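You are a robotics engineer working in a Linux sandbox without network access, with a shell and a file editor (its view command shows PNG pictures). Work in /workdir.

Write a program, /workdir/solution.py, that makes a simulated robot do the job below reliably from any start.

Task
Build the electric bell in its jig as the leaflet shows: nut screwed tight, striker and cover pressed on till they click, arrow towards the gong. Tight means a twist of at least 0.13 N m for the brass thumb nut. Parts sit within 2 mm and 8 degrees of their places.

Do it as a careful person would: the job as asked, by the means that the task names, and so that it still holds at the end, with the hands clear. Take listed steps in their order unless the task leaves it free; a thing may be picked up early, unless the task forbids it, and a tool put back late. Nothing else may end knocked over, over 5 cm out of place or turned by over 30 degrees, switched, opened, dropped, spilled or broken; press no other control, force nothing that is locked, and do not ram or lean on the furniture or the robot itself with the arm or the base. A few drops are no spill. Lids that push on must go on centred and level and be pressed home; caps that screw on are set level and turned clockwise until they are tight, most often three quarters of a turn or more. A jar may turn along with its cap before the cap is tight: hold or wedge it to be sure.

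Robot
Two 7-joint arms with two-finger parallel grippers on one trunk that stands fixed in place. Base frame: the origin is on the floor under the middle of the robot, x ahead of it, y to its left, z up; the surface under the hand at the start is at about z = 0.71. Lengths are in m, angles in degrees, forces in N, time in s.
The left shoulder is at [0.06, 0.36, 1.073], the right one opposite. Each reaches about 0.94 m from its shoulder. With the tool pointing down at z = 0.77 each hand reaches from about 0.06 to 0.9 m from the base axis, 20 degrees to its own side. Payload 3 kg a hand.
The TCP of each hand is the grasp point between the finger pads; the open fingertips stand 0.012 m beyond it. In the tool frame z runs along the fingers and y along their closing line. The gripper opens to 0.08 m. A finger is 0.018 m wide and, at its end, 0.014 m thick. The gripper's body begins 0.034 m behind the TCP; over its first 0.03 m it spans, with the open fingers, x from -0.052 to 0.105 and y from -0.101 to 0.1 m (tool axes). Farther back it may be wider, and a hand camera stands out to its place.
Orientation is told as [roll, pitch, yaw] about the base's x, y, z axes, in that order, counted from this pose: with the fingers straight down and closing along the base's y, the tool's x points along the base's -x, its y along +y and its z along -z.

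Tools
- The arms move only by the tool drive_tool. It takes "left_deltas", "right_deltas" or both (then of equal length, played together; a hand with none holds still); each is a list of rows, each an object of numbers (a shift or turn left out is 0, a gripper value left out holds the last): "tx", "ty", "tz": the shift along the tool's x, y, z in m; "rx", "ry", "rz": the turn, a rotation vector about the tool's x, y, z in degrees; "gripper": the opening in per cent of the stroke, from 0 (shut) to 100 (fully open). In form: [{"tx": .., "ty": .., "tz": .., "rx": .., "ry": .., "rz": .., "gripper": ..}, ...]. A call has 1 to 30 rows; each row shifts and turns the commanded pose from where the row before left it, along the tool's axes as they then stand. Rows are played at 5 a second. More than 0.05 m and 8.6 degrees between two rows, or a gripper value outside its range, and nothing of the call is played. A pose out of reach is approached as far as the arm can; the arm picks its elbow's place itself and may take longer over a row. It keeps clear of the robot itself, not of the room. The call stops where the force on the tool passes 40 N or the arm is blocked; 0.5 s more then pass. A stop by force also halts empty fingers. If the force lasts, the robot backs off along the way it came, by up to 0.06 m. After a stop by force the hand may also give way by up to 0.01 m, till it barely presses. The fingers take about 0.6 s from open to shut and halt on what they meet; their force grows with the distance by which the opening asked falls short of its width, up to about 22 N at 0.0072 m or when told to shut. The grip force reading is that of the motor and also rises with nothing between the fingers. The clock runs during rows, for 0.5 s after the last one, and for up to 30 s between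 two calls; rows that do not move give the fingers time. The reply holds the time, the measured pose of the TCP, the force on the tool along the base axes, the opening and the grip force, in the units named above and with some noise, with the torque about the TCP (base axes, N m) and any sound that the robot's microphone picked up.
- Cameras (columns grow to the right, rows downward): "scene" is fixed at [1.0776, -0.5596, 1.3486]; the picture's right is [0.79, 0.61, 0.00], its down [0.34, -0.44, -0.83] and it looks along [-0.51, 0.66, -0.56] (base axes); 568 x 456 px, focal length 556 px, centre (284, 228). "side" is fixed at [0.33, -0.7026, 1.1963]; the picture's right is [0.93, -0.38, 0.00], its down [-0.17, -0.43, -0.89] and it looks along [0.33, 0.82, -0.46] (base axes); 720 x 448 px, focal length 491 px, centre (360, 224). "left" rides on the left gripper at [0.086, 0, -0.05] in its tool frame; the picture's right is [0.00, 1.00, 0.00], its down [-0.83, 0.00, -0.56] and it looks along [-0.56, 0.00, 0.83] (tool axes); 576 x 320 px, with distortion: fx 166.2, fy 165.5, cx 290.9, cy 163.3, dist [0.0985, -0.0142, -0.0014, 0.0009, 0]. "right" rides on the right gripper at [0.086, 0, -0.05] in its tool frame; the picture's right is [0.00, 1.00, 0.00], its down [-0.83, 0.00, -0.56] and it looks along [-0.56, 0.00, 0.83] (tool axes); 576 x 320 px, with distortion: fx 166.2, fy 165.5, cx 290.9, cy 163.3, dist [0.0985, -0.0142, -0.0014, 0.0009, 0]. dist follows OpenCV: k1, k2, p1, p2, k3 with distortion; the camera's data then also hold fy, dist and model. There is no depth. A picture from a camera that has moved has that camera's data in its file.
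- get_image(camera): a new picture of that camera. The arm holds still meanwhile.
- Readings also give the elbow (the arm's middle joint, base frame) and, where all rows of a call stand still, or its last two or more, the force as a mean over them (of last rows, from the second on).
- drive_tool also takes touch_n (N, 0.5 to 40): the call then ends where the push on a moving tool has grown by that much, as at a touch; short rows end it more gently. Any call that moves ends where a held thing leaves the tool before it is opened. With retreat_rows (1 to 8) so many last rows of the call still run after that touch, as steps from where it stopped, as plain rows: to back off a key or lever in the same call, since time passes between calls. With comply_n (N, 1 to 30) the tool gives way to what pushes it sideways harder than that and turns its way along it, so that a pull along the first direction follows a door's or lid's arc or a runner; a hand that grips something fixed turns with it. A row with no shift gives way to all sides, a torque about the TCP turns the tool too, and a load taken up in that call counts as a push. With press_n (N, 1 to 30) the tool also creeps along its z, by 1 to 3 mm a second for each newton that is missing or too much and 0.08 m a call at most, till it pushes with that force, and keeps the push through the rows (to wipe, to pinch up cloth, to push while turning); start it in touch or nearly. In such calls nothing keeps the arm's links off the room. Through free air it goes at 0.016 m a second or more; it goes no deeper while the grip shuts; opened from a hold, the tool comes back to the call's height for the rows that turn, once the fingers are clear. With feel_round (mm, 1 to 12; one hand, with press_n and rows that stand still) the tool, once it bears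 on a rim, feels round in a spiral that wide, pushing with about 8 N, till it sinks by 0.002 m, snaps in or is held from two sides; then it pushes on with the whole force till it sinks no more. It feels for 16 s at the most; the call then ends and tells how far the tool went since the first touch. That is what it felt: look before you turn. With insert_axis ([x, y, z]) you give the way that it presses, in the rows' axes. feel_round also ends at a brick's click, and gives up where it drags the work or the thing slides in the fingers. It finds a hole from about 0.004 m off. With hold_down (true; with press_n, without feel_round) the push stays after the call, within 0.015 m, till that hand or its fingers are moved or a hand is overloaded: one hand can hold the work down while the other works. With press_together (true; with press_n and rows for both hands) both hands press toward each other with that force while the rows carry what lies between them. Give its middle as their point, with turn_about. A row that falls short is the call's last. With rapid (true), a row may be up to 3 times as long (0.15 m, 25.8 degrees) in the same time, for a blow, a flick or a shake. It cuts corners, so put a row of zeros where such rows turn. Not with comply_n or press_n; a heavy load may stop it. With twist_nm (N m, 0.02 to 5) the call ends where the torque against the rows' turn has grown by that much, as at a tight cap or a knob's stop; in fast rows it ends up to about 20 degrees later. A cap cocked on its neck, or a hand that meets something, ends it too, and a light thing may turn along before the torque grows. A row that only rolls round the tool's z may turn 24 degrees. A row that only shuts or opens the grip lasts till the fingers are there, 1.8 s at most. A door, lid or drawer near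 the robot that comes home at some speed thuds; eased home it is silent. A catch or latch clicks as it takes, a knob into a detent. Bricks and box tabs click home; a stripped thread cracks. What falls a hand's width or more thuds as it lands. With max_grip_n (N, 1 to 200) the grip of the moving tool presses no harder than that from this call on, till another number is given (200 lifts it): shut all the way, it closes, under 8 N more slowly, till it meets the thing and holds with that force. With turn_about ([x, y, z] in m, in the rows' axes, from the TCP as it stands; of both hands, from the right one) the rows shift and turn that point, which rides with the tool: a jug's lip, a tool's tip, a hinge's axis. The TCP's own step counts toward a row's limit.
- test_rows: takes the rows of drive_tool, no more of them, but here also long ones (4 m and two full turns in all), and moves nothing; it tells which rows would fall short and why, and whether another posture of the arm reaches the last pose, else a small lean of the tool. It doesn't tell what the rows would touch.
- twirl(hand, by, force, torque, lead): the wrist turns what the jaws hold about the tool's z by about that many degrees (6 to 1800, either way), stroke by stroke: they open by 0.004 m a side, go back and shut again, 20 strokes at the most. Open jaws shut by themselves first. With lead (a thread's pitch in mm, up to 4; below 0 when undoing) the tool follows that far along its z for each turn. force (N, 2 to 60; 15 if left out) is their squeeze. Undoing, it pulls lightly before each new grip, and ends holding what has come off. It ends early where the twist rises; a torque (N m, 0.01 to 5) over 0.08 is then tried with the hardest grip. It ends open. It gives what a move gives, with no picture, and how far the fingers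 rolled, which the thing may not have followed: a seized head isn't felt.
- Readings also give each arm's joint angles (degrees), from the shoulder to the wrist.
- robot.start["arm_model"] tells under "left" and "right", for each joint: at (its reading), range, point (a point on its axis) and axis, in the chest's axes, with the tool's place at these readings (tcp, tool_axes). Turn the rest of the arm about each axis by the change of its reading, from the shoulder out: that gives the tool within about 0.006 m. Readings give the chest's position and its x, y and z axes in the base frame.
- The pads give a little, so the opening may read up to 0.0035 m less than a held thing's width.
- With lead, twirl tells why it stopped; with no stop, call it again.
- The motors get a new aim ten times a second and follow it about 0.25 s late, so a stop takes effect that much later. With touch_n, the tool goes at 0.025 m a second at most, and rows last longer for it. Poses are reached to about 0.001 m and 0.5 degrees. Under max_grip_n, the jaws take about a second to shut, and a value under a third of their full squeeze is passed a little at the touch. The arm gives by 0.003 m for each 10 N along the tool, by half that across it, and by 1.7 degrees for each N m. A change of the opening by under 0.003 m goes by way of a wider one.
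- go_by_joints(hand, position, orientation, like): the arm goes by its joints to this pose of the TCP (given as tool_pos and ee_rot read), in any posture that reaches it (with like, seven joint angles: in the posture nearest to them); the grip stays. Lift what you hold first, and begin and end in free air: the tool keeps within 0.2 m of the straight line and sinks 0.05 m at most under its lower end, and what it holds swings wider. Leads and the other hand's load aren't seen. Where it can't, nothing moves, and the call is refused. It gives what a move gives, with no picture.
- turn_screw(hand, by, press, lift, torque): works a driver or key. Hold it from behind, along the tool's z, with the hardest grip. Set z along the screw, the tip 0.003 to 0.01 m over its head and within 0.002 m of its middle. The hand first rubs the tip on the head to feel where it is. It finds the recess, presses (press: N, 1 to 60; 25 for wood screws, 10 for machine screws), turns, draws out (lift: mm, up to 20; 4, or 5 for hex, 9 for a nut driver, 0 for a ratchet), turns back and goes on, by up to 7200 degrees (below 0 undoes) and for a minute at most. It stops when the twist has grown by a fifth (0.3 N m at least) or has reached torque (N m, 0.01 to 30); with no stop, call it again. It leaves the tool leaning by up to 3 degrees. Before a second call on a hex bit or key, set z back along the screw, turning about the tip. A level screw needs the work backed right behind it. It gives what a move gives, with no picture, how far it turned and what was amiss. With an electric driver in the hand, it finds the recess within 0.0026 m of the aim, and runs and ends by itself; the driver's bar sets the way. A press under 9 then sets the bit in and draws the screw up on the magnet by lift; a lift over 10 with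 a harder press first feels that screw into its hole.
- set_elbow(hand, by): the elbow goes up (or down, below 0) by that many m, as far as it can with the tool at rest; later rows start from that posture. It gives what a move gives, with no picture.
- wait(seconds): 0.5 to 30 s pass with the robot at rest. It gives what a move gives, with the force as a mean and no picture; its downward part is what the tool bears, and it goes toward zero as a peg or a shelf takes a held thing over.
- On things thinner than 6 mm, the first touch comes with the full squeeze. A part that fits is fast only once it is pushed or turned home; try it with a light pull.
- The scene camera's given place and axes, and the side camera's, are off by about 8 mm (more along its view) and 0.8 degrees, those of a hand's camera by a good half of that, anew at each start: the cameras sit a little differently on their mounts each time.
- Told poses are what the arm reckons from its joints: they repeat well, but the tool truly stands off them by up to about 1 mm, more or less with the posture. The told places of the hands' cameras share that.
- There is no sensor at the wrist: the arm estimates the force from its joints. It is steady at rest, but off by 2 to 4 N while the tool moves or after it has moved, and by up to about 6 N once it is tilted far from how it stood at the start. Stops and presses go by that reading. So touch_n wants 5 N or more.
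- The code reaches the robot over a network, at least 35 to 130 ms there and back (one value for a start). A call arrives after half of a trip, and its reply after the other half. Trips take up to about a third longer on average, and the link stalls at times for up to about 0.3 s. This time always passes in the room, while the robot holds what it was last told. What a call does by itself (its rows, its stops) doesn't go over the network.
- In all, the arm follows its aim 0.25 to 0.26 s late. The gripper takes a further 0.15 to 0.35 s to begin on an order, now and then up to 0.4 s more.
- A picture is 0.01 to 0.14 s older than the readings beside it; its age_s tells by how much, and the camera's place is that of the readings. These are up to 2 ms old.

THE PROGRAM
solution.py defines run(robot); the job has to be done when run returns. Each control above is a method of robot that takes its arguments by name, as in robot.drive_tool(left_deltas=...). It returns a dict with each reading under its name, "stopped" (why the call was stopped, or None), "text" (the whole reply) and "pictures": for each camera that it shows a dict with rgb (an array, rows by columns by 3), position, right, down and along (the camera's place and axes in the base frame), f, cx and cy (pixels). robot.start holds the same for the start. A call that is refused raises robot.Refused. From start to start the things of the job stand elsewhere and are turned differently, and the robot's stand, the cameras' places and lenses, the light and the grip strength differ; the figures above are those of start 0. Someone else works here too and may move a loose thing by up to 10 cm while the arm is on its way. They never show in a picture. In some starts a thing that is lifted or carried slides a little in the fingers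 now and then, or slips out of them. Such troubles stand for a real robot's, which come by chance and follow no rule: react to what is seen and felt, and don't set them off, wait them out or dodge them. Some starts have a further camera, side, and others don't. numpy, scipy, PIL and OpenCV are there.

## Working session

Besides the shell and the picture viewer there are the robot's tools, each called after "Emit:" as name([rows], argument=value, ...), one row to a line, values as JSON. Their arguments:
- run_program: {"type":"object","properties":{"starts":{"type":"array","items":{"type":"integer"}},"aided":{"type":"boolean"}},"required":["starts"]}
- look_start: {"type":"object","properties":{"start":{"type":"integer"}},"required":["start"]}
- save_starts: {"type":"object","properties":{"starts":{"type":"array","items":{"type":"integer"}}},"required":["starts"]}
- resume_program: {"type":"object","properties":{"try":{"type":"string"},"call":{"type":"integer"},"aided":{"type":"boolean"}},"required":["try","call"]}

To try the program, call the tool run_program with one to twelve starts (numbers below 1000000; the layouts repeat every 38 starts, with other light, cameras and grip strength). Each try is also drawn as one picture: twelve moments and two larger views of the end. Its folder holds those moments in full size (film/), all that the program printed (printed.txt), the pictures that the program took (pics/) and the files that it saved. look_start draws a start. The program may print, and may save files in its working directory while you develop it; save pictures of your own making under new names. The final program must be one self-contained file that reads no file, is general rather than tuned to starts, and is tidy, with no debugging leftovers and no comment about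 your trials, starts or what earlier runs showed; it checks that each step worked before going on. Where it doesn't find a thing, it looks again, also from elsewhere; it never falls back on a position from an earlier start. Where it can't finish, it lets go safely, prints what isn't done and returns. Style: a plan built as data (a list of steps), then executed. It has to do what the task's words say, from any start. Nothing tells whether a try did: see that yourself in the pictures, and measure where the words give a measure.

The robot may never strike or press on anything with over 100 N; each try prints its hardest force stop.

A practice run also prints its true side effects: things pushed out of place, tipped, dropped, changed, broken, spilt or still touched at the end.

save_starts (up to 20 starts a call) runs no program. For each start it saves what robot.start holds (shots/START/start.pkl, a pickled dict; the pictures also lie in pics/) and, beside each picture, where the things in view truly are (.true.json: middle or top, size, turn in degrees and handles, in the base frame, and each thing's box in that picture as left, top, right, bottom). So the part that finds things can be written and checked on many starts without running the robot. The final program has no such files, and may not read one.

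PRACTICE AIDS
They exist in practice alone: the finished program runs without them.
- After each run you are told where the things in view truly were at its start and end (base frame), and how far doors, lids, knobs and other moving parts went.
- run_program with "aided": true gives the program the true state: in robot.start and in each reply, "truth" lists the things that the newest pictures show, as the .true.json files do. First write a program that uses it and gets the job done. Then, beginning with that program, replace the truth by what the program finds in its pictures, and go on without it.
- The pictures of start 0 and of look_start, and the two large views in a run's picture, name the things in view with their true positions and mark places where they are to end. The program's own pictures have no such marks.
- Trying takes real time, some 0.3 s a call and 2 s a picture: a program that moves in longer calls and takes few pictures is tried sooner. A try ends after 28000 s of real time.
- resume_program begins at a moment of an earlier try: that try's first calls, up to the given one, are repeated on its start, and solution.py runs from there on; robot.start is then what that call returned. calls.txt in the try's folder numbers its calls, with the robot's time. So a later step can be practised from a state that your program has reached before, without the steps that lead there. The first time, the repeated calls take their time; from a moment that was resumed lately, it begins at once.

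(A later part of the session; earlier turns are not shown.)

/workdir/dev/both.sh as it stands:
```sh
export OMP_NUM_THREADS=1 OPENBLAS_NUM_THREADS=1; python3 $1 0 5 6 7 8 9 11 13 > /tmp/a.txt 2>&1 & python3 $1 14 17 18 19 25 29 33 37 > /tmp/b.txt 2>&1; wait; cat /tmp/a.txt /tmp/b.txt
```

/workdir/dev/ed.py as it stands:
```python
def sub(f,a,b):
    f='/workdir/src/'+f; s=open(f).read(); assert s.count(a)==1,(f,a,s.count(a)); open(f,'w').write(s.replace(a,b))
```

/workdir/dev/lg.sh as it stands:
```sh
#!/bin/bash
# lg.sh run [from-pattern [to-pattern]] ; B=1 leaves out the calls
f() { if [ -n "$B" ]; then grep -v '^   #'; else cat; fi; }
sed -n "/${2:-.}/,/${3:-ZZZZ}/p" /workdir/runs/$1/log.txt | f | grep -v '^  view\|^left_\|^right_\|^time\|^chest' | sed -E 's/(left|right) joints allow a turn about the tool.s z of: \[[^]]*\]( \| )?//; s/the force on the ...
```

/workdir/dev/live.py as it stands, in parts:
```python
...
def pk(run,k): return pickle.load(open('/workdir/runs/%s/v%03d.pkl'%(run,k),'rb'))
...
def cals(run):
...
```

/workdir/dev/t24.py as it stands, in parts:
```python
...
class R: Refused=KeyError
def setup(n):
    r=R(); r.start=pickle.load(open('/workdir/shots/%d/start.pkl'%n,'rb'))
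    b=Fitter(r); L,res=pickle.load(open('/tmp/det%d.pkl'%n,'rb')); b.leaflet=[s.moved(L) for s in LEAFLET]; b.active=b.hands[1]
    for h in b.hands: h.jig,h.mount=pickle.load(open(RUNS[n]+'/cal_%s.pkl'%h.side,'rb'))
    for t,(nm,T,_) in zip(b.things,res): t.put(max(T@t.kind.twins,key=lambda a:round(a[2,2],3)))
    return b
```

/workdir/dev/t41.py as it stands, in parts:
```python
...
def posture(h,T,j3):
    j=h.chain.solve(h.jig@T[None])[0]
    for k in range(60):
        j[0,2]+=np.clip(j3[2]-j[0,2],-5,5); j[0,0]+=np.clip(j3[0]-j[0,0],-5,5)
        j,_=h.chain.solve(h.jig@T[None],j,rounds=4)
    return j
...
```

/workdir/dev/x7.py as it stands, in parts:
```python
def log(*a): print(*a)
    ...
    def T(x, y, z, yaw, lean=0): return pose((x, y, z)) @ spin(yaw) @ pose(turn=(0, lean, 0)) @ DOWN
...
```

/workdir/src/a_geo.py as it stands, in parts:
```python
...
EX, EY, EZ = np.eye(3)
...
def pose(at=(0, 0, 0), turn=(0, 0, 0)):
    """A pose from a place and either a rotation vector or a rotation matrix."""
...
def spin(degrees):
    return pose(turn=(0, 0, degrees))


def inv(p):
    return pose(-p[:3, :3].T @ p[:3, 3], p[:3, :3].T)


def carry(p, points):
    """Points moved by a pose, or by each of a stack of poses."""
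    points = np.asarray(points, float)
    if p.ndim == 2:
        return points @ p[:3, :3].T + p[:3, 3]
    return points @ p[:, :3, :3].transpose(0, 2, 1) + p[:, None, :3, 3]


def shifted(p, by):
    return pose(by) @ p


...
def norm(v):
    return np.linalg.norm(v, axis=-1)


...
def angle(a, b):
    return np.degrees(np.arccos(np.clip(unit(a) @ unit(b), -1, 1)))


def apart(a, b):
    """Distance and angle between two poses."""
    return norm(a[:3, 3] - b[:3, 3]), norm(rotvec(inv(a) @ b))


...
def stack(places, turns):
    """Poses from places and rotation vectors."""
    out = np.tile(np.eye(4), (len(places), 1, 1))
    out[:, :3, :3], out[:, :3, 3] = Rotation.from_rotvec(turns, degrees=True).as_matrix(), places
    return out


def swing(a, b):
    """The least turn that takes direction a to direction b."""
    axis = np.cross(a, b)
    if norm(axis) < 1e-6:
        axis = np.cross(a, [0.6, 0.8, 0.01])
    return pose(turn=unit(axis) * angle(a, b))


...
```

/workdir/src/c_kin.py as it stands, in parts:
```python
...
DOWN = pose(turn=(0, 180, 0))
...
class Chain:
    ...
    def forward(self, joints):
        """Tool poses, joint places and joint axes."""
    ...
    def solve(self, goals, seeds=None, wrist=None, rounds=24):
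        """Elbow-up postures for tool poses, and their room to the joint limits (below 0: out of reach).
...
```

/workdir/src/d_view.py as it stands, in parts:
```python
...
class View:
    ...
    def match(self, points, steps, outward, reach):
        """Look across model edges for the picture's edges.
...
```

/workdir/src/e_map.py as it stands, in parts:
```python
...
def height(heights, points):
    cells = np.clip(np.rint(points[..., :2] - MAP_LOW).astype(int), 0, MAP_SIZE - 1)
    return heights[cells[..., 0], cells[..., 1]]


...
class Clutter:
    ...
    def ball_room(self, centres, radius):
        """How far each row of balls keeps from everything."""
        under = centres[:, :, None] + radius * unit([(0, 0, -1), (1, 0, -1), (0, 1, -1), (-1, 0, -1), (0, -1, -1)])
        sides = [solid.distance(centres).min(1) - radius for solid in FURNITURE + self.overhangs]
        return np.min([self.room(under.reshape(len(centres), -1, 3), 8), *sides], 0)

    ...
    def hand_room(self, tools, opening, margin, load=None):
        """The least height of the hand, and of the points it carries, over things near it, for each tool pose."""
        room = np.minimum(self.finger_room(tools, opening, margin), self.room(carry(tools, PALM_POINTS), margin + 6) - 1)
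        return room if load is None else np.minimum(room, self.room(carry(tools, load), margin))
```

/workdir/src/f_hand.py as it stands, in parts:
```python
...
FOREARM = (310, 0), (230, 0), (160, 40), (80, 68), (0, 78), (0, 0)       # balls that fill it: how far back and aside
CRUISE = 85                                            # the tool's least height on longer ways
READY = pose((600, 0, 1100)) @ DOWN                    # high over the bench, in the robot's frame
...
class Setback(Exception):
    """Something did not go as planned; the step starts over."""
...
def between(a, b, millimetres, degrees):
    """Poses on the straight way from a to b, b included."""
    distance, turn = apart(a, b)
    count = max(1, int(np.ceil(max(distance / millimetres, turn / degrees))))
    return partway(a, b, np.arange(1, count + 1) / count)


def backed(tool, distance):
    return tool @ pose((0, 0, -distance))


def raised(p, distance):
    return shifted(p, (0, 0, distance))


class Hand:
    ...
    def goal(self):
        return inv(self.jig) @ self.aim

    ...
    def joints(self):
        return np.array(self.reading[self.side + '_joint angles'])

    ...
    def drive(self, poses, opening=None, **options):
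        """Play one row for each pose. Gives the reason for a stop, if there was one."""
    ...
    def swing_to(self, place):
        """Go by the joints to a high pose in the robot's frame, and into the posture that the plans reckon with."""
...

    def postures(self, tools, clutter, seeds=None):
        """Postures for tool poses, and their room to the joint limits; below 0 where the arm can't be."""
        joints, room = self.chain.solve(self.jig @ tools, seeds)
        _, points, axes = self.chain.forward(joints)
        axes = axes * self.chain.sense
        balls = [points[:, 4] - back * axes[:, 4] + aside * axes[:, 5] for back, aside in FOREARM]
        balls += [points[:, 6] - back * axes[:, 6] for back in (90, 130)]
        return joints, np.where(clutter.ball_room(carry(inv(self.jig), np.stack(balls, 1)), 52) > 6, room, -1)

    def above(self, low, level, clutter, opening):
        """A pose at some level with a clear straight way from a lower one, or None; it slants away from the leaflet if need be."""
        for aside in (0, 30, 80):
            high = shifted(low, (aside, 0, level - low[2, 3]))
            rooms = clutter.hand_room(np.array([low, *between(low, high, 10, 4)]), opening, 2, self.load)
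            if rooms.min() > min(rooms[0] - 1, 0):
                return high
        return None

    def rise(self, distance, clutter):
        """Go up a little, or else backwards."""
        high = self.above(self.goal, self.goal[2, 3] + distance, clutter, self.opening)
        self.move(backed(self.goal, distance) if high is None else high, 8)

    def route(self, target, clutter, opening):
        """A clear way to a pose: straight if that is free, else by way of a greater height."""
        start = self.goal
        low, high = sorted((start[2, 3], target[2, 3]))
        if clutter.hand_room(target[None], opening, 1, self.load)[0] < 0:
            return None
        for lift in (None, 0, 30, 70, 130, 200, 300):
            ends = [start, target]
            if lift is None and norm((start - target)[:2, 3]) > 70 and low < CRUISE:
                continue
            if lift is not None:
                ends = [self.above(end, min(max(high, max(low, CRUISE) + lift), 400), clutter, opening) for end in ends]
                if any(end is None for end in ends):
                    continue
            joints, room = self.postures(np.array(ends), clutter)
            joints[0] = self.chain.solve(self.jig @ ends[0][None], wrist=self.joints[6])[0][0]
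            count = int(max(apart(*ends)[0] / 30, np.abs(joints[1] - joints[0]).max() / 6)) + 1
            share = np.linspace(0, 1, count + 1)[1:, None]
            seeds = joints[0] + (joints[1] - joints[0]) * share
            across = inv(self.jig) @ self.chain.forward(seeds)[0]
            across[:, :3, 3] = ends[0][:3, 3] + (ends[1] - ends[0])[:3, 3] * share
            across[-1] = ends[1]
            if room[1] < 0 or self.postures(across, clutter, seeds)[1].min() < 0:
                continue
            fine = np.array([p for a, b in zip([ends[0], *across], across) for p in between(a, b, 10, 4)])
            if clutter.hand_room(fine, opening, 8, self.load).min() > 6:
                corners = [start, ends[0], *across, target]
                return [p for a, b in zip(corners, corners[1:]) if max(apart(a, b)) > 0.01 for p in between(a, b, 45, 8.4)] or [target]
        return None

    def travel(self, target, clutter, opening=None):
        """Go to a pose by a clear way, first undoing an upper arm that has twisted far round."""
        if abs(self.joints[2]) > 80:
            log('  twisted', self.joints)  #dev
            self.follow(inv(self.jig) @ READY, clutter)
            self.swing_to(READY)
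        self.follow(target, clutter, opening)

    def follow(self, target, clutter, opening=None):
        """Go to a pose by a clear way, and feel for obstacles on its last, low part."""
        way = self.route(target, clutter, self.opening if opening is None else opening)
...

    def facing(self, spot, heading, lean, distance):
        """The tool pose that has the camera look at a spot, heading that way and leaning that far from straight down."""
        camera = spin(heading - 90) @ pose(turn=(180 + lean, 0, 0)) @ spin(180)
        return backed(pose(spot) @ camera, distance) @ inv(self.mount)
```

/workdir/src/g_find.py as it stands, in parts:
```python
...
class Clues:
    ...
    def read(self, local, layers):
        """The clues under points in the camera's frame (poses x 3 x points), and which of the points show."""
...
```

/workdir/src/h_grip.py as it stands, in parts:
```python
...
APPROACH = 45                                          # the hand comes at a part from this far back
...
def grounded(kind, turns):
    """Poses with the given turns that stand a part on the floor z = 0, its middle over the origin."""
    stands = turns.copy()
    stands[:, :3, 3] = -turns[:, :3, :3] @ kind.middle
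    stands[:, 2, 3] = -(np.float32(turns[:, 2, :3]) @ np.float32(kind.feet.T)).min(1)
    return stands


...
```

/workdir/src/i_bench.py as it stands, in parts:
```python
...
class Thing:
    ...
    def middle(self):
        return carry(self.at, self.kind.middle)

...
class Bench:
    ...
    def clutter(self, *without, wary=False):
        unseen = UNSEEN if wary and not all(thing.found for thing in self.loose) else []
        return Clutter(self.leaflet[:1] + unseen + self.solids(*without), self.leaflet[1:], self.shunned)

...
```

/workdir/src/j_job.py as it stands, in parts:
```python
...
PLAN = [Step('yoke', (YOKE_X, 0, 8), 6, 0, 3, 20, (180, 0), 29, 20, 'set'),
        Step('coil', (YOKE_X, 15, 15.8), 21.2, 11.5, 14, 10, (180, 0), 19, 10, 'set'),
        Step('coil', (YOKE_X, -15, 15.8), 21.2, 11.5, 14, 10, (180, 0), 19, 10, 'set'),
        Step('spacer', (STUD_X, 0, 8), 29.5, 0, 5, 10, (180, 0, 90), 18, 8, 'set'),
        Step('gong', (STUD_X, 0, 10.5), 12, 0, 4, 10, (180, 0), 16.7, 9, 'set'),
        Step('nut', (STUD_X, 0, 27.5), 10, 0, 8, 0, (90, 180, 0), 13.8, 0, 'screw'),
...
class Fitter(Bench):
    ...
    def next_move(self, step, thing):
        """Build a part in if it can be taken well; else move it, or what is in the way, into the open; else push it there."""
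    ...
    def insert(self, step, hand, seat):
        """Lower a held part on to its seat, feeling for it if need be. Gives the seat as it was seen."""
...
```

Emit:
run_program(starts=[4])

```text
start 4: the program ran to its end; ended at 69 s after 24 calls; force stops 0; side effects: none; picture: runs/016_start4/film.png
truly, at the start (base frame, m): iron yoke middle [0.394, -0.046, 0.739], turned -34.0 degrees; bell coil middle [0.522, 0.002, 0.734], turned 157.0 degrees; bell coil middle [0.358, 0.008, 0.723], turned 83.0 degrees; white gong spacer middle [0.371, -0.135, 0.719], turned -48.0 degrees; chrome gong middle [0.622, -0.051, 0.718], turned 91.0 degrees; brass thumb nut middle [0.386, -0.402, 0.717], turned 135.0 degrees; bell striker middle [0.543, 0.085, 0.738], turned 24.0 degrees; red bell cover middle [0.412, -0.281, 0.748], turned -92.0 degrees; brown scrap box middle [0.753, 0.256, 0.78], turned -86.0 degrees; turret clamp lever middle [0.872, 0.17, 0.914], turned to -0.0 degrees (shut 0.0, open 55.0); tape strip middle [0.757, 0.063, 0.8], turned -86.0 degrees; bell leaflet middle [0.476, 0.363, 0.843], turned -88.0 degrees; wound coil middle [0.848, 0.074, 0.937], turned -90.0 degrees; tape strip length middle [0.769, 0.064, 0.8], turned to -0.1 degrees (shut 0.0, open 110.0); tape strip middle [0.759, 0.049, 0.8], turned -86.0 degrees; emergency stop knob middle [0.86, 0.355, 0.946], slid to 0.0 (shut 0.0, open 0.007)
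truly, at the end (base frame, m): iron yoke middle [0.394, -0.046, 0.739], turned -34.0 degrees; bell coil middle [0.522, 0.002, 0.734], turned 157.0 degrees; bell coil middle [0.358, 0.008, 0.723], turned 83.0 degrees; white gong spacer middle [0.371, -0.135, 0.719], turned -48.0 degrees; chrome gong middle [0.622, -0.051, 0.718], turned 91.0 degrees; brass thumb nut middle [0.386, -0.402, 0.717], turned 135.0 degrees; bell striker middle [0.543, 0.085, 0.738], turned 24.0 degrees; red bell cover middle [0.412, -0.281, 0.748], turned -92.0 degrees; black bell base middle [0.485, -0.127, 0.747], turned -90.0 degrees; bell board middle [0.485, -0.127, 0.724], turned -90.0 degrees; started masking tape roll middle [0.676, -0.266, 0.714], turned -90.0 degrees; tape strip middle [0.757, -0.185, 0.8], turned -86.0 degrees; tape strip middle [0.759, -0.213, 0.8], turned -87.0 degrees; tape strip middle [0.76, -0.228, 0.8], turned -87.0 degrees; tape strip middle [0.757, -0.17, 0.8], turned -86.0 degrees; tape strip middle [0.76, -0.199, 0.8], turned -86.0 degrees
truly, parts that move: turret clamp lever turns from 0 (shut) to 55 (open) degrees: -0 at the start, -0 to -0 on the way, -0 at the end; tape strip length turns from 0 (shut) to 110 (open) degrees: -0.1 at the start, -0.1 to -0.1 on the way, -0.1 at the end; emergency stop knob slides from 0 (shut) to 7 (open) mm: 0 at the start, 0 to 0 on the way, 0 at the end; tape strip length turns from 0 (shut) to 110 (open) degrees: -0.1 at the start, -0.1 to -0.1 on the way, -0.1 at the end; tape strip length turns from 0 (shut) to 110 (open) degrees: -0.1 at the start, -0.1 to -0.1 on the way, -0.1 at the end; tape strip length turns from 0 (shut) to 110 (open) degrees: 0.1 at the start, 0.1 to 0.1 on the way, 0.1 at the end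; tape strip length turns from 0 (shut) to 110 (open) degrees: -0 at the start, -0 to -0 on the way, -0 at the end
no clear way for the right hand
right real [ 33.   7.  30. 128. -27.  70. -32.] ideal [ 63.   6.  -0. 128. -23.  69. -35.] elbow [ 131. -265. 1377.] [ 114. -257. 1378.]
   set [ 33.   7.  30. 128. -27.  70. -32.] [ 131. -265. 1377.] t 0.9 moved 0.6 0.2 []
   down [ 33.  12.  29. 128. -30.  66. -29.]
right real [ 23.   3.  16. 139. -32.   9.  39.] ideal [ 39.   3.  -1. 139. -29.   9.  37.] elbow [ 142. -301. 1384.] [ 138. -297. 1384.]
   set [ 23.   3.  16. 139. -32.   9.  39.] [ 142. -301. 1384.] t 0.9 moved 0.2 0.1 []
   down [ 26.   9.  10. 137. -49.   6.  54.]
right real [ 111.  -14. -111.  144.  -11.   14. -202.] ideal [ -32.    6.   37.  144.   21.   15. -209.] elbow [ 170. -429. 1373.] [ 169. -370. 1381.]
   set [ 111.  -14. -111.  144.  -11.   14. -202.] [ 170. -429. 1373.] t 0.9 moved 0.3 0.1 []
   down [ 122.  -21. -126.  143.  -31.    9. -188.]
left real [ 23.   8.  13. 116.  -2.  56. -53.] ideal [ 36.   8.  -0. 116.  -0.  56. -54.] elbow [ 166.  294. 1375.] [ 161.  287. 1375.]
   set [ 23.   8.  13. 116.  -2.  56. -53.] [ 166.  294. 1375.] t 0.9 moved 0.7 0.1 []
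   down [ 23.  11.  13. 118.  -3.  51. -52.]
no clear way for the left hand
left real [ 23.   1.   9. 118.  15.  87.  27.] ideal [ 31.   1.   0. 118.  15.  87.  27.] elbow [ 136.  314. 1387.] [ 136.  314. 1387.]
   set [ 23.   1.   9. 118.  15.  87.  27.] [ 137.  314. 1387.] t 0.9 moved 0.1 0.0 []
   down [ 23.   4.   9. 121.  15.  82.  26.]
left real [  33.   40.   30.   88.   -2.   67. -120.] ideal [  56.   36.    0.   88.   18.   69. -131.] elbow [ 253.  186. 1271.] [ 198.  151. 1282.]
   set [  41.   37.   20.   88.    5.   67. -124.] [ 233.  174. 1278.] t 1.1 moved 1.0 0.3 []
   down [  41.   40.   20.   90.    4.   62. -125.]
```

```bash
cd /workdir; python3 - <<'P'
s=open('src/f_hand.py').read()
a=s.index('    def postures(self, tools, clutter, seeds=None):'); b=s.index('    def above(self')
s=s[:a]+'''    def arm_room(self, joints, clutter):
        """How far the forearm and the wrist keep from everything, in each posture."""
        _, points, axes = self.chain.forward(joints)
        axes = axes * self.chain.sense
        balls = [points[:, 4] - back * axes[:, 4] + aside * axes[:, 5] for back, aside in FOREARM]
        balls += [points[:, 6] - back * axes[:, 6] for back in (90, 130)]
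        return clutter.ball_room(carry(inv(self.jig), np.stack(balls, 1)), 52)

    def postures(self, tools, clutter, seeds=None):
        """Postures for tool poses, and their room to the joint limits and to things; below 0 where the arm can't be."""
        joints, room = self.chain.solve(self.jig @ tools, seeds)
        return joints, np.minimum(room, self.arm_room(joints, clutter) - 6)

    def cramped(self, target, clutter):
        """Whether the forearm would come close to something at a near pose, with the elbow as it now stands."""
        return self.arm_room(self.chain.solve(self.jig @ target[None], self.joints[None], rounds=5)[0], clutter)[0] < 18

    def straighten(self, target, clutter):
        """Bring an elbow that has wandered aside back up, before going down to a pose."""
        like = self.chain.solve(self.aim[None])[0][0]
        if np.abs(like - self.joints).max() > (5 if self.cramped(target, clutter) else 30):
            sweep = inv(self.jig) @ self.chain.forward(np.linspace(self.joints, like, 12))[0]
            log('  straighten', self.joints.round(), like.round(), 'sweep', norm(sweep[:, :3, 3] - sweep[0, :3, 3]).max().round(), (sweep[:, 2, 3] - sweep[0, 2, 3]).min().round())  #dev
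            if clutter.hand_room(sweep, self.opening, 8, self.load).min() > 6:
                self.swing_to(self.aim)

'''+s[b:]
a=s.index('    def route(self'); b=s.index('    def facing(self')
s=s[:a]+'''    def route(self, target, clutter, opening):
        """A clear way to a pose, as the part up and across and the part down; straight if that is free. Or None."""
        start = self.goal
        low, high = sorted((start[2, 3], target[2, 3]))
        if clutter.hand_room(target[None], opening, 1, self.load)[0] < 0:
            return None
        for lift in (None, 0, 30, 70, 130, 200, 300):
            ends = [start, target]
            if lift is None and (norm((start - target)[:2, 3]) > 70 and low < CRUISE or self.cramped(target, clutter)):
                continue
            if lift is not None:
                ends = [self.above(end, min(max(high, max(low, CRUISE) + lift), 400), clutter, opening) for end in ends]
                if any(end is None for end in ends):
                    continue
            joints, room = self.postures(np.array(ends), clutter)
            joints[0] = self.chain.solve(self.jig @ ends[0][None], wrist=self.joints[6])[0][0]
            count = int(max(apart(*ends)[0] / 30, np.abs(joints[1] - joints[0]).max() / 6)) + 1
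            share = np.linspace(0, 1, count + 1)[1:, None]
            seeds = joints[0] + (joints[1] - joints[0]) * share
            across = inv(self.jig) @ self.chain.forward(seeds)[0]
            across[:, :3, 3] = ends[0][:3, 3] + (ends[1] - ends[0])[:3, 3] * share
            across[-1] = ends[1]
            joints, rooms = self.postures(across, clutter, seeds)
            if min(room[1], rooms.min()) < 0 or self.arm_room(joints, clutter).min() < (18 if lift is None and count < 5 else 45):
                continue
            if clutter.hand_room(np.array(line([ends[0], *across], 10, 4) or ends), opening, 8, self.load).min() > 6:
                return line([start, ends[0], *across], 45, 8.4) or [ends[1]], line([ends[1], target], 45, 8.4)
        return None

    def travel(self, target, clutter, opening=None):
        """Go to a pose by a clear way, first undoing an upper arm that has twisted far round."""
        if abs(self.joints[2]) > 80:
            log('  twisted', self.joints)  #dev
            self.follow(inv(self.jig) @ READY, clutter)
            self.swing_to(READY)
        self.follow(target, clutter, opening)

    def follow(self, target, clutter, opening=None):
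        """Go to a pose by a clear way, and feel for obstacles on its last, low part."""
        legs = self.route(target, clutter, self.opening if opening is None else opening)
        if legs is None:
            log('  no way from', self.goal[:3].round(2).tolist(), 'to', target[:3].round(2).tolist(), self.joints)  #dev
            if self.goal[2, 3] < 2 * CRUISE:
                self.rise(30, clutter)
            raise Setback('no clear way for the %s hand' % self.side)
        stop = None
        for way in legs:
            high = max([k + 1 for k, p in enumerate(way) if p[2, 3] > CRUISE - 1], default=0)
            stop = stop or self.drive(way[:high], opening) or self.drive(way[high:], opening, touch_n=12)
            if not stop and high and way is legs[0]:
                self.straighten(target, clutter)
        if not stop and max(apart(self.tool, target)) > 2.5:
            stop = self.drive(between(self.goal, target, 20, 8), touch_n=12)
        if stop or max(apart(self.tool, target)) > 5:
            raise Setback(stop or 'the %s hand fell short' % self.side)

'''+s[b:]
s=s.replace('''def backed(tool''','''def line(corners, millimetres, degrees):
    return [p for a, b in zip(corners, corners[1:]) if max(apart(a, b)) > 0.01 for p in between(a, b, millimetres, degrees)]


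def backed(tool''')
open('src/f_hand.py','w').write(s)
P
for r in 015_start7 015_start6; do echo == $r; grep -n "no clear way" runs/$r/log.txt; done; B=1 dev/lg.sh 015_start6 . 'ADVANCE coil' | head -60
```

```text
== 015_start7
62:SETBACK no clear way for the right hand
== 015_start6
52:SETBACK no clear way for the right hand
64:SETBACK no clear way for the right hand
jig 0.6344612836837769 [540. -86. 725.]
calibrated right 0.7457099737047497
calibrated left 0.7094766425073331
 find cover q2.89 seen 14682 [299.6 -64.3 9.1] tilt 0 was None False
 find tape q1.03 seen 29930 [139.5 190.7 -9.8] tilt 0 was None False
 find striker q1.77 seen 24634 [-82.4 136.7 -8.1] tilt 8 was None False
 find gong q1.02 seen 15064 [173.8 111.3 5. ] tilt 24 was None False
 find coil q1.87 seen 10269 [-167.6 -90.2 9.8] tilt 0 was None False
 find coil q1.24 seen 12884 [10.7 -113.8 2.1] tilt 45 was None False
 find nut q2.06 seen 5292 [212.8 -6.2 7.3] tilt 0 was None False
 find spacer q2.04 seen 7604 [-26. -65.2 9.3] tilt 0 was None False
 find yoke q1.02 seen 5477 [-243.7 129.9 -9.8] tilt 95 was None False
ADVANCE yoke t56 found (array([-243.7, 129.9, -9.8]), 96)
 move ('shift', 'yoke', 'right')
 find yoke q1.03 seen 7069 [-241.9 129.2 -8.3] tilt 96 was [-243.7 129.9 -9.8] False
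ADVANCE yoke t111 found (array([-241.9, 129.2, -8.3]), 96)
 move ('shift', 'yoke', 'right')
 grip cost 0.7 pinch 1 turn 180 lean -110 aside 0 gap 14 width 45.7 z [-0.04 0.24 -0.97]
SETBACK no clear way for the right hand
ADVANCE yoke t118 found (array([-241.9, 129.2, -8.3]), 96)
 move ('shift', 'yoke', 'right')
 find yoke q0.62 seen 10127 [-240.5 116.9 5.2] tilt 46 was [-241.9 129.2 -8.3] False
ADVANCE yoke t128 found (array([-240.5, 116.9, 5.2]), 46)
 move ('push', 'yoke', 'left')
SETBACK no clear way for the right hand
ADVANCE yoke t139 found (array([-240.5, 116.9, 5.2]), 46)
 move ('push', 'yoke', 'left')
 find yoke q1.46 seen 6951 [-243.4 129.6 -9.5] tilt 95 was [-240.5 116.9 5.2] False
ADVANCE yoke t171 found (array([-243.4, 129.6, -9.5]), 95)
 move ('shift', 'yoke', 'right')
 find yoke q1.05 seen 6847 [-242.6 130. -9.7] tilt 96 was [-243.4 129.6 -9.5] False
ADVANCE yoke t201 found (array([-242.6, 130. , -9.7]), 96)
 move ('shift', 'yoke', 'right')
 grip cost 3.0 pinch 1 turn 180 lean -105 aside 0 gap 14 width 45.7 z [-0.06 0.14 -0.99]
 last look [0.11 -0.05 0.25] [0.05 -0.02 -0.02]
 set down at [150. -40. 4.96] tilt 96.84277341263095
 in hand [0.88 0.93 0.82 0.86 0.98] [[-0.5, -0.1, -0.4, -0.6], [-10.9, 0.1, 7.5, 27.8]]
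 TRUE slip [0.1 -0.7 -0.6] fit [-0.6 -0.2 -0.5] tilt 98 mine 97 96
ADVANCE yoke t243 found (array([149.7, -39.7, 5.4]), 97)
 move ('shift', 'yoke', 'left')
 find yoke q1.41 seen 9587 [149.3 -38.3 5.4] tilt 96 was [149.7 -39.7 5.4] False
ADVANCE yoke t272 found (array([149.3, -38.3, 5.4]), 97)
 move ('shift', 'yoke', 'left')
 grip cost 3.0 pinch 0 turn 180 lean -45 aside -3 gap 14 width 37.0 z [0. 0.78 -0.62]
 last look [0.03 -0.1 0.08] [-0.11 -0.02 0.02]
 set down at [150. -40. 15.08] tilt 6.799999999999955
 in hand [0.75 0.74 0.71 0.81 0.79] [[-0.1, 0.1, -0.4, -1.3], [0.4, 0.1, -0.2, -6.0]]
 find gong q0.39 seen 1158 [194.7 166.9 3.2] tilt 11 was [173.8 111.3 5. ] True
 TRUE slip [-0.7 -0.1 0. ] fit [-0.4 0.1 -0.4] tilt 7 mine 7 5
ADVANCE yoke t307 found (array([150.7, -39.9, 16.2]), 6)
 move ('build_in', 'yoke', 'left')
 find yoke q1.60 seen 9420 [149.5 -41.3 15. ] tilt 0 was [150.7 -39.9 16.2] False
ADVANCE yoke t317 found (array([149.5, -41.3, 15. ]), 0)
 move ('build_in', 'yoke', 'left')
 grip cost 0.0 pinch 0 turn 0 lean 0 aside 0 gap 14 width 37.0 z [0. 0. -1.]
 last look [-0.12 -0.11 0.22] [-0.03 0.04 -0.11]
 in hand [0.58 0.61 0.65 0.38 0.57] [[0.2, -0.0, -0.5, -0.3], [-0.2, -0.0, -0.5, 0.4]]
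 find cover q0.07 seen 81 [286.1 -65.2 26. ] tilt 75 was [299.6 -64.3 9.1] True
 TRUE slip [0. 0. 0.9] fit [0.2 -0. -0.5] tilt 0 mine 0 0
 seat seen off by [-0.23 0.01 0.92] lean 0.3073964672165767
```

```bash
cd /workdir; python3 - <<'P'
import sys; sys.path.insert(0,'dev')
from ed import sub
sub('f_hand.py',"if not stop and high and way is legs[0]:","if not stop and way is legs[0] and self.goal[2, 3] > CRUISE - 1:")
sub('f_hand.py',"for aside in (0, 30, 80):","for aside in (0, 30, 80, 160):")
P
cat dev/t24.py dev/t28.py dev/data.py
```

```text
from data import *
def log(*a): pass
class R: Refused=KeyError
def setup(n):
    r=R(); r.start=pickle.load(open('/workdir/shots/%d/start.pkl'%n,'rb'))
    b=Fitter(r); L,res=pickle.load(open('/tmp/det%d.pkl'%n,'rb')); b.leaflet=[s.moved(L) for s in LEAFLET]; b.active=b.hands[1]
    for h in b.hands: h.jig,h.mount=pickle.load(open(RUNS[n]+'/cal_%s.pkl'%h.side,'rb'))
    for t,(nm,T,_) in zip(b.things,res): t.put(max(T@t.kind.twins,key=lambda a:round(a[2,2],3)))
    return b
from t24 import *
import lib
lib.log=log
for n in map(int,sys.argv[1:]):
    b=setup(n)
    for st in PLAN:
        t0_=min([t for t in b.things if t.kind.name==st.part and not t.built],key=lambda t:-t.at[2,2]); out=''
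        for k in range(6):
            t0=time.time(); m=b.next_move(st,t0_)
            if m is None: out+=' STUCK'; break
            b.active=m.hand; t=m.thing; cl=b.clutter(t)
            if m.action==b.build_in: out+=' direct %s %.1f'%(m.hand.side[0],m.first['cost']); break
            out+=' [%s %s tilt %d]'%(t.kind.name,t.middle.round(),angle(t.at[:3,2],EZ))
            if m.action==b.push:
                out+=' push %s by %s (%.1fs);'%(m.hand.side[0],(m.second-m.first)[:2,3].round(),time.time()-t0); t.at=shifted(t.at,(m.second-m.first)[:3,3]*.93); continue
            h,g,P=m[2:]; t.moves+=1
            out+=' %s g%.1f lean %d->%d to %s tilt %d (%.1fs);'%(h.side[0],g['cost'],angle((t.at@g['pose'])[:3,2],-EZ),angle((P@g['pose'])[:3,2],-EZ),carry(P,t.kind.middle).round(),angle(P[:3,2],EZ),time.time()-t0)
            rests=[up@tw[:3,:3].T for up in t.kind.rests[:,2,:3] for tw in t.kind.twins]
            if t.kind.turned: rests=[carry(spin(a),u) for u in rests for a in range(0,360,5)]
            up=max(rests,key=lambda u:u@P[2,:3]); R=swing(P[:3,:3]@up,EZ)@P; m_=carry(P,t.kind.middle)
            t.at=pose((m_[0],m_[1],float(height(cl.heights,m_))))@grounded(t.kind,R[None])[0]; t.at=max(t.at@t.kind.twins,key=lambda a:round(a[2,2],3))
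        if 'tilt' in out or 'STUCK' in out: print(n,st.part,out)
        t0_.at=pose(st.seat); t0_.built=t0_.seated=True
from lib import *
import truth
RUNS={n:'/workdir/runs/009_start%d'%n for n in(5,6,8,13)}
RUNS.update({n:'/workdir/runs/010_start%d'%n for n in(0,7,9,11,14,17,18,19,25,29,33,37)})
def loadrun(d):
    d=RUNS.get(d,d)
    vs=[load(f) for f in sorted(glob.glob(d+'/v*.pkl'))]
    for v in vs:
        J,M=pickle.load(open(d+'/cal_%s.pkl'%v.side,'rb')); v.put(inv(J)@v.told,M); v.tag=v.d['tag']; v.J=J; v.name=d.split('start')[-1]+':'+v.name
    return vs
def things(vs,name):
    """truth entries (jig frame centre, yaw, tilt) for a name"""
    J=vs[0].J; c=np.round((J[:3,3]-(35,23,0))/50)*50+(35,23,0); out={}
    for v in vs:
        for t in v.d['truth'] or []:
            if t['name']==name: out[tuple(t['centre'])]=(truth.rel(t,c),(t['yaw']+270)%360-180,t['tilt'])
    return list(out.values())
def closeups(vs,name):
    out=[]
    for c,yaw,tilt in things(vs,name):
        w=[v for v in vs if v.tag==name and norm(v.project(c[None])[0]-v.centre)<12]
        if w: out.append((c,yaw,tilt,w))
    return out
```

```bash
cd /workdir/dev; ls /tmp/det*.pkl | wc -l; cat > t42.py <<'P'
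from t24 import *
import lib
lib.log=log
def put(h,T):
    h.aim=h.jig@T; h.reading=dict(h.reading); h.reading[h.side+'_joint angles']=h.chain.solve(h.aim[None])[0][0].tolist()
def go(h,A,B,cl,op,tag):
    put(h,A); r=h.route(B,cl,op)
    if r is None: return ' NOWAY(%s)'%tag
    top=max(p[2,3] for p in r[0]); return '' if top<200 or tag in('in','out') else ' %s^%d'%(tag,top)
for n in map(int,sys.argv[1:]):
    b=setup(n)
    for st in PLAN:
        t0_=min([t for t in b.things if t.kind.name==st.part and not t.built],key=lambda t:-t.at[2,2]); out=''
        for k in range(6):
            t0=time.time(); m=b.next_move(st,t0_)
            if m is None: out+=' STUCK'; break
            h=b.active=m.hand; t=m.thing; cl=b.clutter(t); full=b.clutter(); RD=inv(h.jig)@READY
            if m.action==b.push: A=backed(m.first,APPROACH); op=0
            else: A=backed(t.at@m.first['pose'],APPROACH); op=min(m.first['width']+m.first['gap'],80)
            out+=go(h,RD,A,full,op,'in')+go(h,A,RD,full,op,'out')+go(h,pose((0,0,110))@DOWN,A,full,op,'in')
            if m.action!=b.push:
                h.thing=t; h.held=inv(m.first['pose']); G=t.at@m.first['pose']; up=h.above(G,G[2,3]+APPROACH,cl,m.first['width'])
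                out+=go(h,backed(G,APPROACH) if up is None else up,raised(m.second,20+(st.rise-10)*(m.action==b.build_in))@m.first['pose'],cl,m.first['width'],'carry'); h.thing=None
            if m.action==b.build_in: out+=' direct %s %.1f'%(m.hand.side[0],m.first['cost']); break
            out+=' [%s %s tilt %d]'%(t.kind.name,t.middle.round(),angle(t.at[:3,2],EZ))
            if m.action==b.push:
                out+=' push %s by %s;'%(m.hand.side[0],(m.second-m.first)[:2,3].round()); t.at=shifted(t.at,(m.second-m.first)[:3,3]*.93); continue
            h,g,P=m[2:]; t.moves+=1
            out+=' %s g%.1f lean %d->%d to %s;'%(h.side[0],g['cost'],angle((t.at@g['pose'])[:3,2],-EZ),angle((P@g['pose'])[:3,2],-EZ),carry(P,t.kind.middle).round()[:2])
            rests=[up@tw[:3,:3].T for up in t.kind.rests[:,2,:3] for tw in t.kind.twins]
            if t.kind.turned: rests=[carry(spin(a),u) for u in rests for a in range(0,360,5)]
            up=max(rests,key=lambda u:u@P[2,:3]); R=swing(P[:3,:3]@up,EZ)@P; m_=carry(P,t.kind.middle)
            t.at=pose((m_[0],m_[1],float(height(cl.heights,m_))))@grounded(t.kind,R[None])[0]; t.at=max(t.at@t.kind.twins,key=lambda a:round(a[2,2],3))
        if 'NOWAY' in out or '^' in out or 'STUCK' in out or 'push' in out: print(n,st.part,out,flush=True)
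        t0_.at=pose(st.seat); t0_.built=t0_.seated=True
P
time bash both.sh t42.py
```

```text
16
0 coil  carry^215 [coil [-218. -127.   -1.] tilt 89] r g1.1 lean 50->29 to [-140.   10.]; direct r 2.7
5 coil  carry^285 [coil [-143. -127.   -1.] tilt 90] r g1.1 lean 51->29 to [-140.   10.]; direct r 2.7
6 yoke  NOWAY(in) NOWAY(out) [yoke [-244.  130.  -10.] tilt 95] r g0.6 lean 14->13 to [150. -40.]; [yoke [150. -40.   5.] tilt 96] l g2.5 lean 56->33 to [150. -40.]; direct l 0.0
7 yoke  [yoke [-205.  132.  -10.] tilt 95] push l by [46. 12.]; [yoke [-162.  143.  -10.] tilt 95] l g0.5 lean 1->1 to [-70. 170.]; [yoke [-70. 170. -10.] tilt 96] l g5.5 lean 21->57 to [150.   0.]; direct l 0.0
8 striker  NOWAY(in) direct r 1.7
9 coil  [coil [-171.  138.   -3.] tilt 89] l g0.0 lean 0->4 to [-140.   40.]; [coil [-140.   40.   12.] tilt 90] l g2.7 lean 14->48 to [190.   0.]; NOWAY(in) direct l 2.7
9 nut  NOWAY(in) direct r 1.8
17 yoke  [cover [-117.   96.   24.] tilt 0] l g0.0 lean 0->0 to [160.   0.]; [yoke [-216.  130.  -10.] tilt 96] push l by [71. 19.]; [yoke [-150.  148.  -10.] tilt 96] l g0.2 lean 3->3 to [-80. 170.]; [yoke [-80. 170. -10.] tilt 96] l g5.5 lean 21->57 to [-130.  170.]; [yoke [-130.  170.   -0.] tilt 0] l g1.3 lean 44->45 to [-120.  170.]; direct l 0.0
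17 coil  carry^215 [coil [-211. -117.   -5.] tilt 0] l g0.1 lean 0->0 to [-140.   10.]; direct l 2.7
17 striker  NOWAY(in) direct r 1.6
19 coil  NOWAY(in) NOWAY(out) direct l 3.0
19 striker  NOWAY(in) direct l 2.4
19 cover  NOWAY(in) NOWAY(out) direct l 0.4
25 coil  [coil [-162.  136.   -1.] tilt 90] l g0.0 lean 0->0 to [-140.   40.]; carry^215 [coil [-140.   40.   14.] tilt 90] r g1.4 lean 54->24 to [-140.   40.]; direct r 2.7
29 coil  carry^285 [coil [-218.  123.   -2.] tilt 90] r g0.6 lean 14->14 to [-140.   40.]; [coil [-140.   40.   12.] tilt 90] r g2.7 lean 14->48 to [140. -40.]; direct r 2.7
33 cover  NOWAY(in) NOWAY(out) direct l 1.2
37 coil  [coil [-237.  142.   -3.] tilt 89] l g3.5 lean 17->15 to [140. -20.]; [coil [140. -20.  12.] tilt 90] l g1.0 lean 49->29 to [140. -20.]; NOWAY(in) direct l 2.7
37 cover  NOWAY(in) NOWAY(out) direct r 0.8
real	2m41.241s
user	5m7.789s
sys	0m1.962s
```

```bash
cd /workdir/dev; cat > dbg.py <<'P'
def why(self, target, clutter, opening):
    start = self.goal; out=[]
    low, high = sorted((start[2, 3], target[2, 3]))
    if clutter.hand_room(target[None], opening, 1, self.load)[0] < 0: return 'target %.1f'%clutter.hand_room(target[None], opening, 1, self.load)[0]
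    for lift in (0, 30, 70, 130, 200, 300):
        ends = [self.above(end, min(max(high, max(low, CRUISE) + lift), 400), clutter, opening) for end in (start,target)]
        if any(end is None for end in ends): out.append('above%s'%[e is None for e in ends]); continue
        joints, room = self.postures(np.array(ends), clutter)
        joints[0] = self.chain.solve(self.jig @ ends[0][None], wrist=self.joints[6])[0][0]
        count = int(max(apart(*ends)[0] / 30, np.abs(joints[1] - joints[0]).max() / 6)) + 1
        share = np.linspace(0, 1, count + 1)[1:, None]
        seeds = joints[0] + (joints[1] - joints[0]) * share
        across = inv(self.jig) @ self.chain.forward(seeds)[0]
        across[:, :3, 3] = ends[0][:3, 3] + (ends[1] - ends[0])[:3, 3] * share
        across[-1] = ends[1]
        j2, rooms = self.postures(across, clutter, seeds)
        out.append('z%d end%s across %.0f@%d/%d arm %.0f hand %.0f j%s'%(ends[1][2,3],room.round(),rooms.min(),rooms.argmin(),count,self.arm_room(j2, clutter).min(),clutter.hand_room(np.array(line([ends[0], *across], 10, 4) or ends), opening, 8, self.load).min(),j2[rooms.argmin()].round()))
    return 'from %s to %s z%s\n    '%(start[:3,3].round(),target[:3,3].round(),target[:3,2].round(2))+'\n    '.join(out)
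P
sed -i "s/^def put(h,T):/exec(open('dbg.py').read())\ndef put(h,T):/; s/if r is None: return ' NOWAY(%s)'%tag/if r is None: print(why(h,B,cl,op)); return ' NOWAY(%s)'%tag/" t42.py; export OMP_NUM_THREADS=1 OPENBLAS_NUM_THREADS=1; (python3 t42.py 6 8 9 > /tmp/a.txt & python3 t42.py 19 37 > /tmp/b.txt; wait); cat /tmp/a.txt /tmp/b.txt | cut -c1-170 | uniq
```

```text
from [-77.  64. 375.] to [-235.  107.   45.] z[-0.08  0.23 -0.97]
    above[False, True]
from [-235.  107.   45.] to [-77.  64. 375.] z[-0.  0. -1.]
    above[True, False]
6 yoke  NOWAY(in) NOWAY(out) [yoke [-244.  130.  -10.] tilt 95] r g0.6 lean 14->13 to [150. -40.]; [yoke [150. -40.   5.] tilt 96] l g2.5 lean 56->33 to [150. -40.]; dire
from [ 23. 164. 375.] to [-191.   94.   64.] z[-0.   -0.29 -0.96]
    z375 end[62. -1.] across -1@9/10 arm 195 hand 318 j[ 45.  53.   5.  33.   9. 105. -13.]
    z385 end[61. -1.] across -1@8/10 arm 200 hand 328 j[ 45.  56.   3.  25.   9. 108.  -7.]
8 striker  NOWAY(in) direct r 1.7
from [ 23.  14. 376.] to [193.   4.  68.] z[-0.04 -0.08 -1.  ]
    z375 end[62. -3.] across -3@10/11 arm 374 hand 326 j[ 45.  56.   0.  27.   1. 102.  15.]
    z385 end[61. -1.] across -1@9/10 arm 382 hand 336 j[ 44.  52.   0.  32.   1. 100.  15.]
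9 coil  [coil [-171.  138.   -3.] tilt 89] l g0.0 lean 0->4 to [-140.   40.]; [coil [-140.   40.   12.] tilt 90] l g2.7 lean 14->48 to [190.   0.]; NOWAY(in) direct l 2.7
from [ 23.  14. 376.] to [-34. 130.  44.] z[ 0. -0. -1.]
    z376 end[62. -1.] across -1@10/11 arm 305 hand 329 j[32. 55.  0. 30.  0. 95. 10.]
    z385 end[61. -1.] across -2@9/11 arm 309 hand 338 j[33. 55.  0. 28.  0. 97. 12.]
9 nut  NOWAY(in) direct r 1.8
from [ 23.  14. 376.] to [-240.   32.   68.] z[-0.17  0.02 -0.98]
    above[False, True]
from [-240.   32.   68.] to [ 23.  14. 376.] z[-0.  0. -1.]
    above[True, False]
19 coil  NOWAY(in) NOWAY(out) direct l 3.0
from [ 23.  14. 376.] to [-100.  148.   49.] z[-0.11 -0.2  -0.97]
    z375 end[62. -3.] across -3@10/11 arm 230 hand 322 j[ 20.  55.  -0.  27.  -2. 111.  31.]
    z385 end[61. -1.] across -1@11/12 arm 233 hand 332 j[ 20.  57.  -1.  22.  -2. 114.  31.]
19 striker  NOWAY(in) direct l 2.4
from [ 23.  14. 376.] to [ 41. 133.  66.] z[ 0.05 -0.16 -0.99]
    z375 end[62. -1.] across -1@32/37 arm 308 hand 312 j[  28.   57.    2.   25.    5.  104. -162.]
    z385 end[61. -1.] across -1@31/37 arm 316 hand 321 j[  28.   55.    2.   26.    5.  104. -156.]
from [ 41. 133.  66.] to [ 23.  14. 376.] z[-0.  0. -1.]
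    z375 end[-1. 62.] across -1@0/37 arm 311 hand 312 j[  27.   53.    3.   33.    5.  100. -180.]
    z385 end[-1. 61.] across -1@0/37 arm 318 hand 321 j[  27.   52.    3.   33.    5.  101. -180.]
19 cover  NOWAY(in) NOWAY(out) direct l 0.4
from [-28. -36. 376.] to [137. -16.  68.] z[ 0.04 -0.08 -1.  ]
    z375 end[62. -1.] across -1@23/24 arm 356 hand 325 j[  41.   53.    2.   33.    4.   95. -108.]
    z385 end[61. -1.] across -1@22/24 arm 363 hand 334 j[  41.   54.    1.   30.    4.   97. -102.]
37 coil  [coil [-237.  142.   -3.] tilt 89] l g3.5 lean 17->15 to [140. -20.]; [coil [140. -20.  12.] tilt 90] l g1.0 lean 49->29 to [140. -20.]; NOWAY(in) direct l 2.7
from [-26. -35. 375.] to [103. 125.  66.] z[ 0.   -0.16 -0.99]
    z374 end[62. -1.] across -1@32/34 arm 311 hand 313 j[  18.   55.    0.   29.    2.  105. -160.]
    z385 end[61. -1.] across -1@32/34 arm 314 hand 323 j[  18.   52.    1.   31.    2.  105. -160.]
from [103. 125.  66.] to [-26. -35. 375.] z[ 0.  0. -1.]
    z374 end[-1. 62.] across -1@0/34 arm 313 hand 313 j[  18.   55.    0.   29.    2.  105. -160.]
    z385 end[-1. 61.] across -1@0/34 arm 317 hand 323 j[  18.   52.    1.   31.    2.  105. -160.]
37 cover  NOWAY(in) NOWAY(out) direct r 0.8
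```

```bash
cd /workdir/dev; python3 - <<'P'
from ed import sub
sub('f_hand.py',"""        low, high = sorted((start[2, 3], target[2, 3]))
""","""        low = min(start[2, 3], target[2, 3])
""")
sub('f_hand.py',"self.above(end, min(max(high, max(low, CRUISE) + lift), 400), clutter, opening)","self.above(end, max(end[2, 3], min(max(low, CRUISE) + lift, 400)), clutter, opening)")
P
sed -i 's/min(max(high, max(low, CRUISE) + lift), 400)/max(end[2, 3], min(max(low, CRUISE) + lift, 400))/' dbg.py; time bash both.sh t42.py | cut -c1-200 | uniq
```

```text
0 coil  carry^215 [coil [-218. -127.   -1.] tilt 89] r g1.1 lean 50->29 to [-140.   10.]; direct r 2.7
5 coil  carry^285 [coil [-143. -127.   -1.] tilt 90] r g1.1 lean 51->29 to [-140.   10.]; direct r 2.7
7 yoke  [yoke [-205.  132.  -10.] tilt 95] push l by [46. 12.]; [yoke [-162.  143.  -10.] tilt 95] l g0.5 lean 1->1 to [-70. 170.]; [yoke [-70. 170. -10.] tilt 96] l g5.5 lean 21->57 to [150.   0.]; d
17 yoke  [cover [-117.   96.   24.] tilt 0] l g0.0 lean 0->0 to [160.   0.]; [yoke [-216.  130.  -10.] tilt 96] push l by [71. 19.]; [yoke [-150.  148.  -10.] tilt 96] l g0.2 lean 3->3 to [-80. 170.];
17 coil  carry^215 [coil [-211. -117.   -5.] tilt 0] l g0.1 lean 0->0 to [-140.   10.]; direct l 2.7
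25 coil  [coil [-162.  136.   -1.] tilt 90] l g0.0 lean 0->0 to [-140.   40.]; carry^215 [coil [-140.   40.   14.] tilt 90] r g1.4 lean 54->24 to [-140.   40.]; direct r 2.7
29 coil  carry^285 [coil [-218.  123.   -2.] tilt 90] r g0.6 lean 14->14 to [-140.   40.]; [coil [-140.   40.   12.] tilt 90] r g2.7 lean 14->48 to [140. -40.]; direct r 2.7
real	2m50.913s
user	5m19.652s
sys	0m1.835s
```

```bash
cd /workdir/dev; cat > t43.py <<'P'
from live import *
import re
for run in sorted(os.path.basename(p) for p in glob.glob('/workdir/runs/%s_start*'%sys.argv[1])):
    last=None; step=None; T={}
    for l in open('/workdir/runs/%s/log.txt'%run):
        if l.startswith('  view'):
            last=int(l.split()[1]); d=pk(run,last); J=cals(run)[d['side']][0]; seen={}
            for t in d['truth'] or []: seen.setdefault(t['name'],[]).append((carry(inv(J),1000*np.array(t['centre'])),t['tilt']))
            for k,v in seen.items(): T[k]=v if k!='bell coil' or len(v)==2 else v+T.get(k,[])[:3]
        if l.startswith('ADVANCE'): step=l.split()[1]
        if l.startswith('  gone'): print(run[4:],'v%d'%last,l.strip())
        m=re.match(r'  find (\w+) q(\S+) seen (\d+) \[(.*?)\] tilt (\d+) was (None|\[.*?\]) (\w+)',l)
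        if m:
            nm={'yoke':'iron yoke','coil':'bell coil','spacer':'white gong spacer','gong':'chrome gong','nut':'brass thumb nut','striker':'bell striker','cover':'red bell cover','tape':'started masking tape roll'}[m[1]]
            p=np.array(m[4].split(),float); c,tilt=min(T.get(nm,[(p+999,0)]),key=lambda x:norm(x[0]-p)); e=norm(c-p)
            was=None if m[6]=='None' else round(norm(np.array(m[6][1:-1].split(),float)-c))
            dt=abs(int(m[5])-tilt); dt=min(dt,abs(180-int(m[5])-tilt)) if m[1]=='spacer' else dt
            if (e>4 or dt>8 or float(m[2])<0.6 or m[7]=='True') and not (m[7]=='True' and float(m[2])*int(m[3])<0.5*int(m[3])+800 and was<4): print(run[4:],'v%d'%last,step,m[1],'q',m[2],'seen',m[3],'err %.0f'%e,'tilt',m[5],tilt,'olderr',was,m[7])
P
python3 t43.py 015
```

```text
Traceback (most recent call last):
  File "/workdir/dev/t43.py", line 8, in <module>
    for t in d['truth'] or []: seen.setdefault(t['name'],[]).append((carry(inv(J),1000*np.array(t['centre'])),t['tilt']))
                                                                                                              ~^^^^^^^^
KeyError: 'tilt'
```

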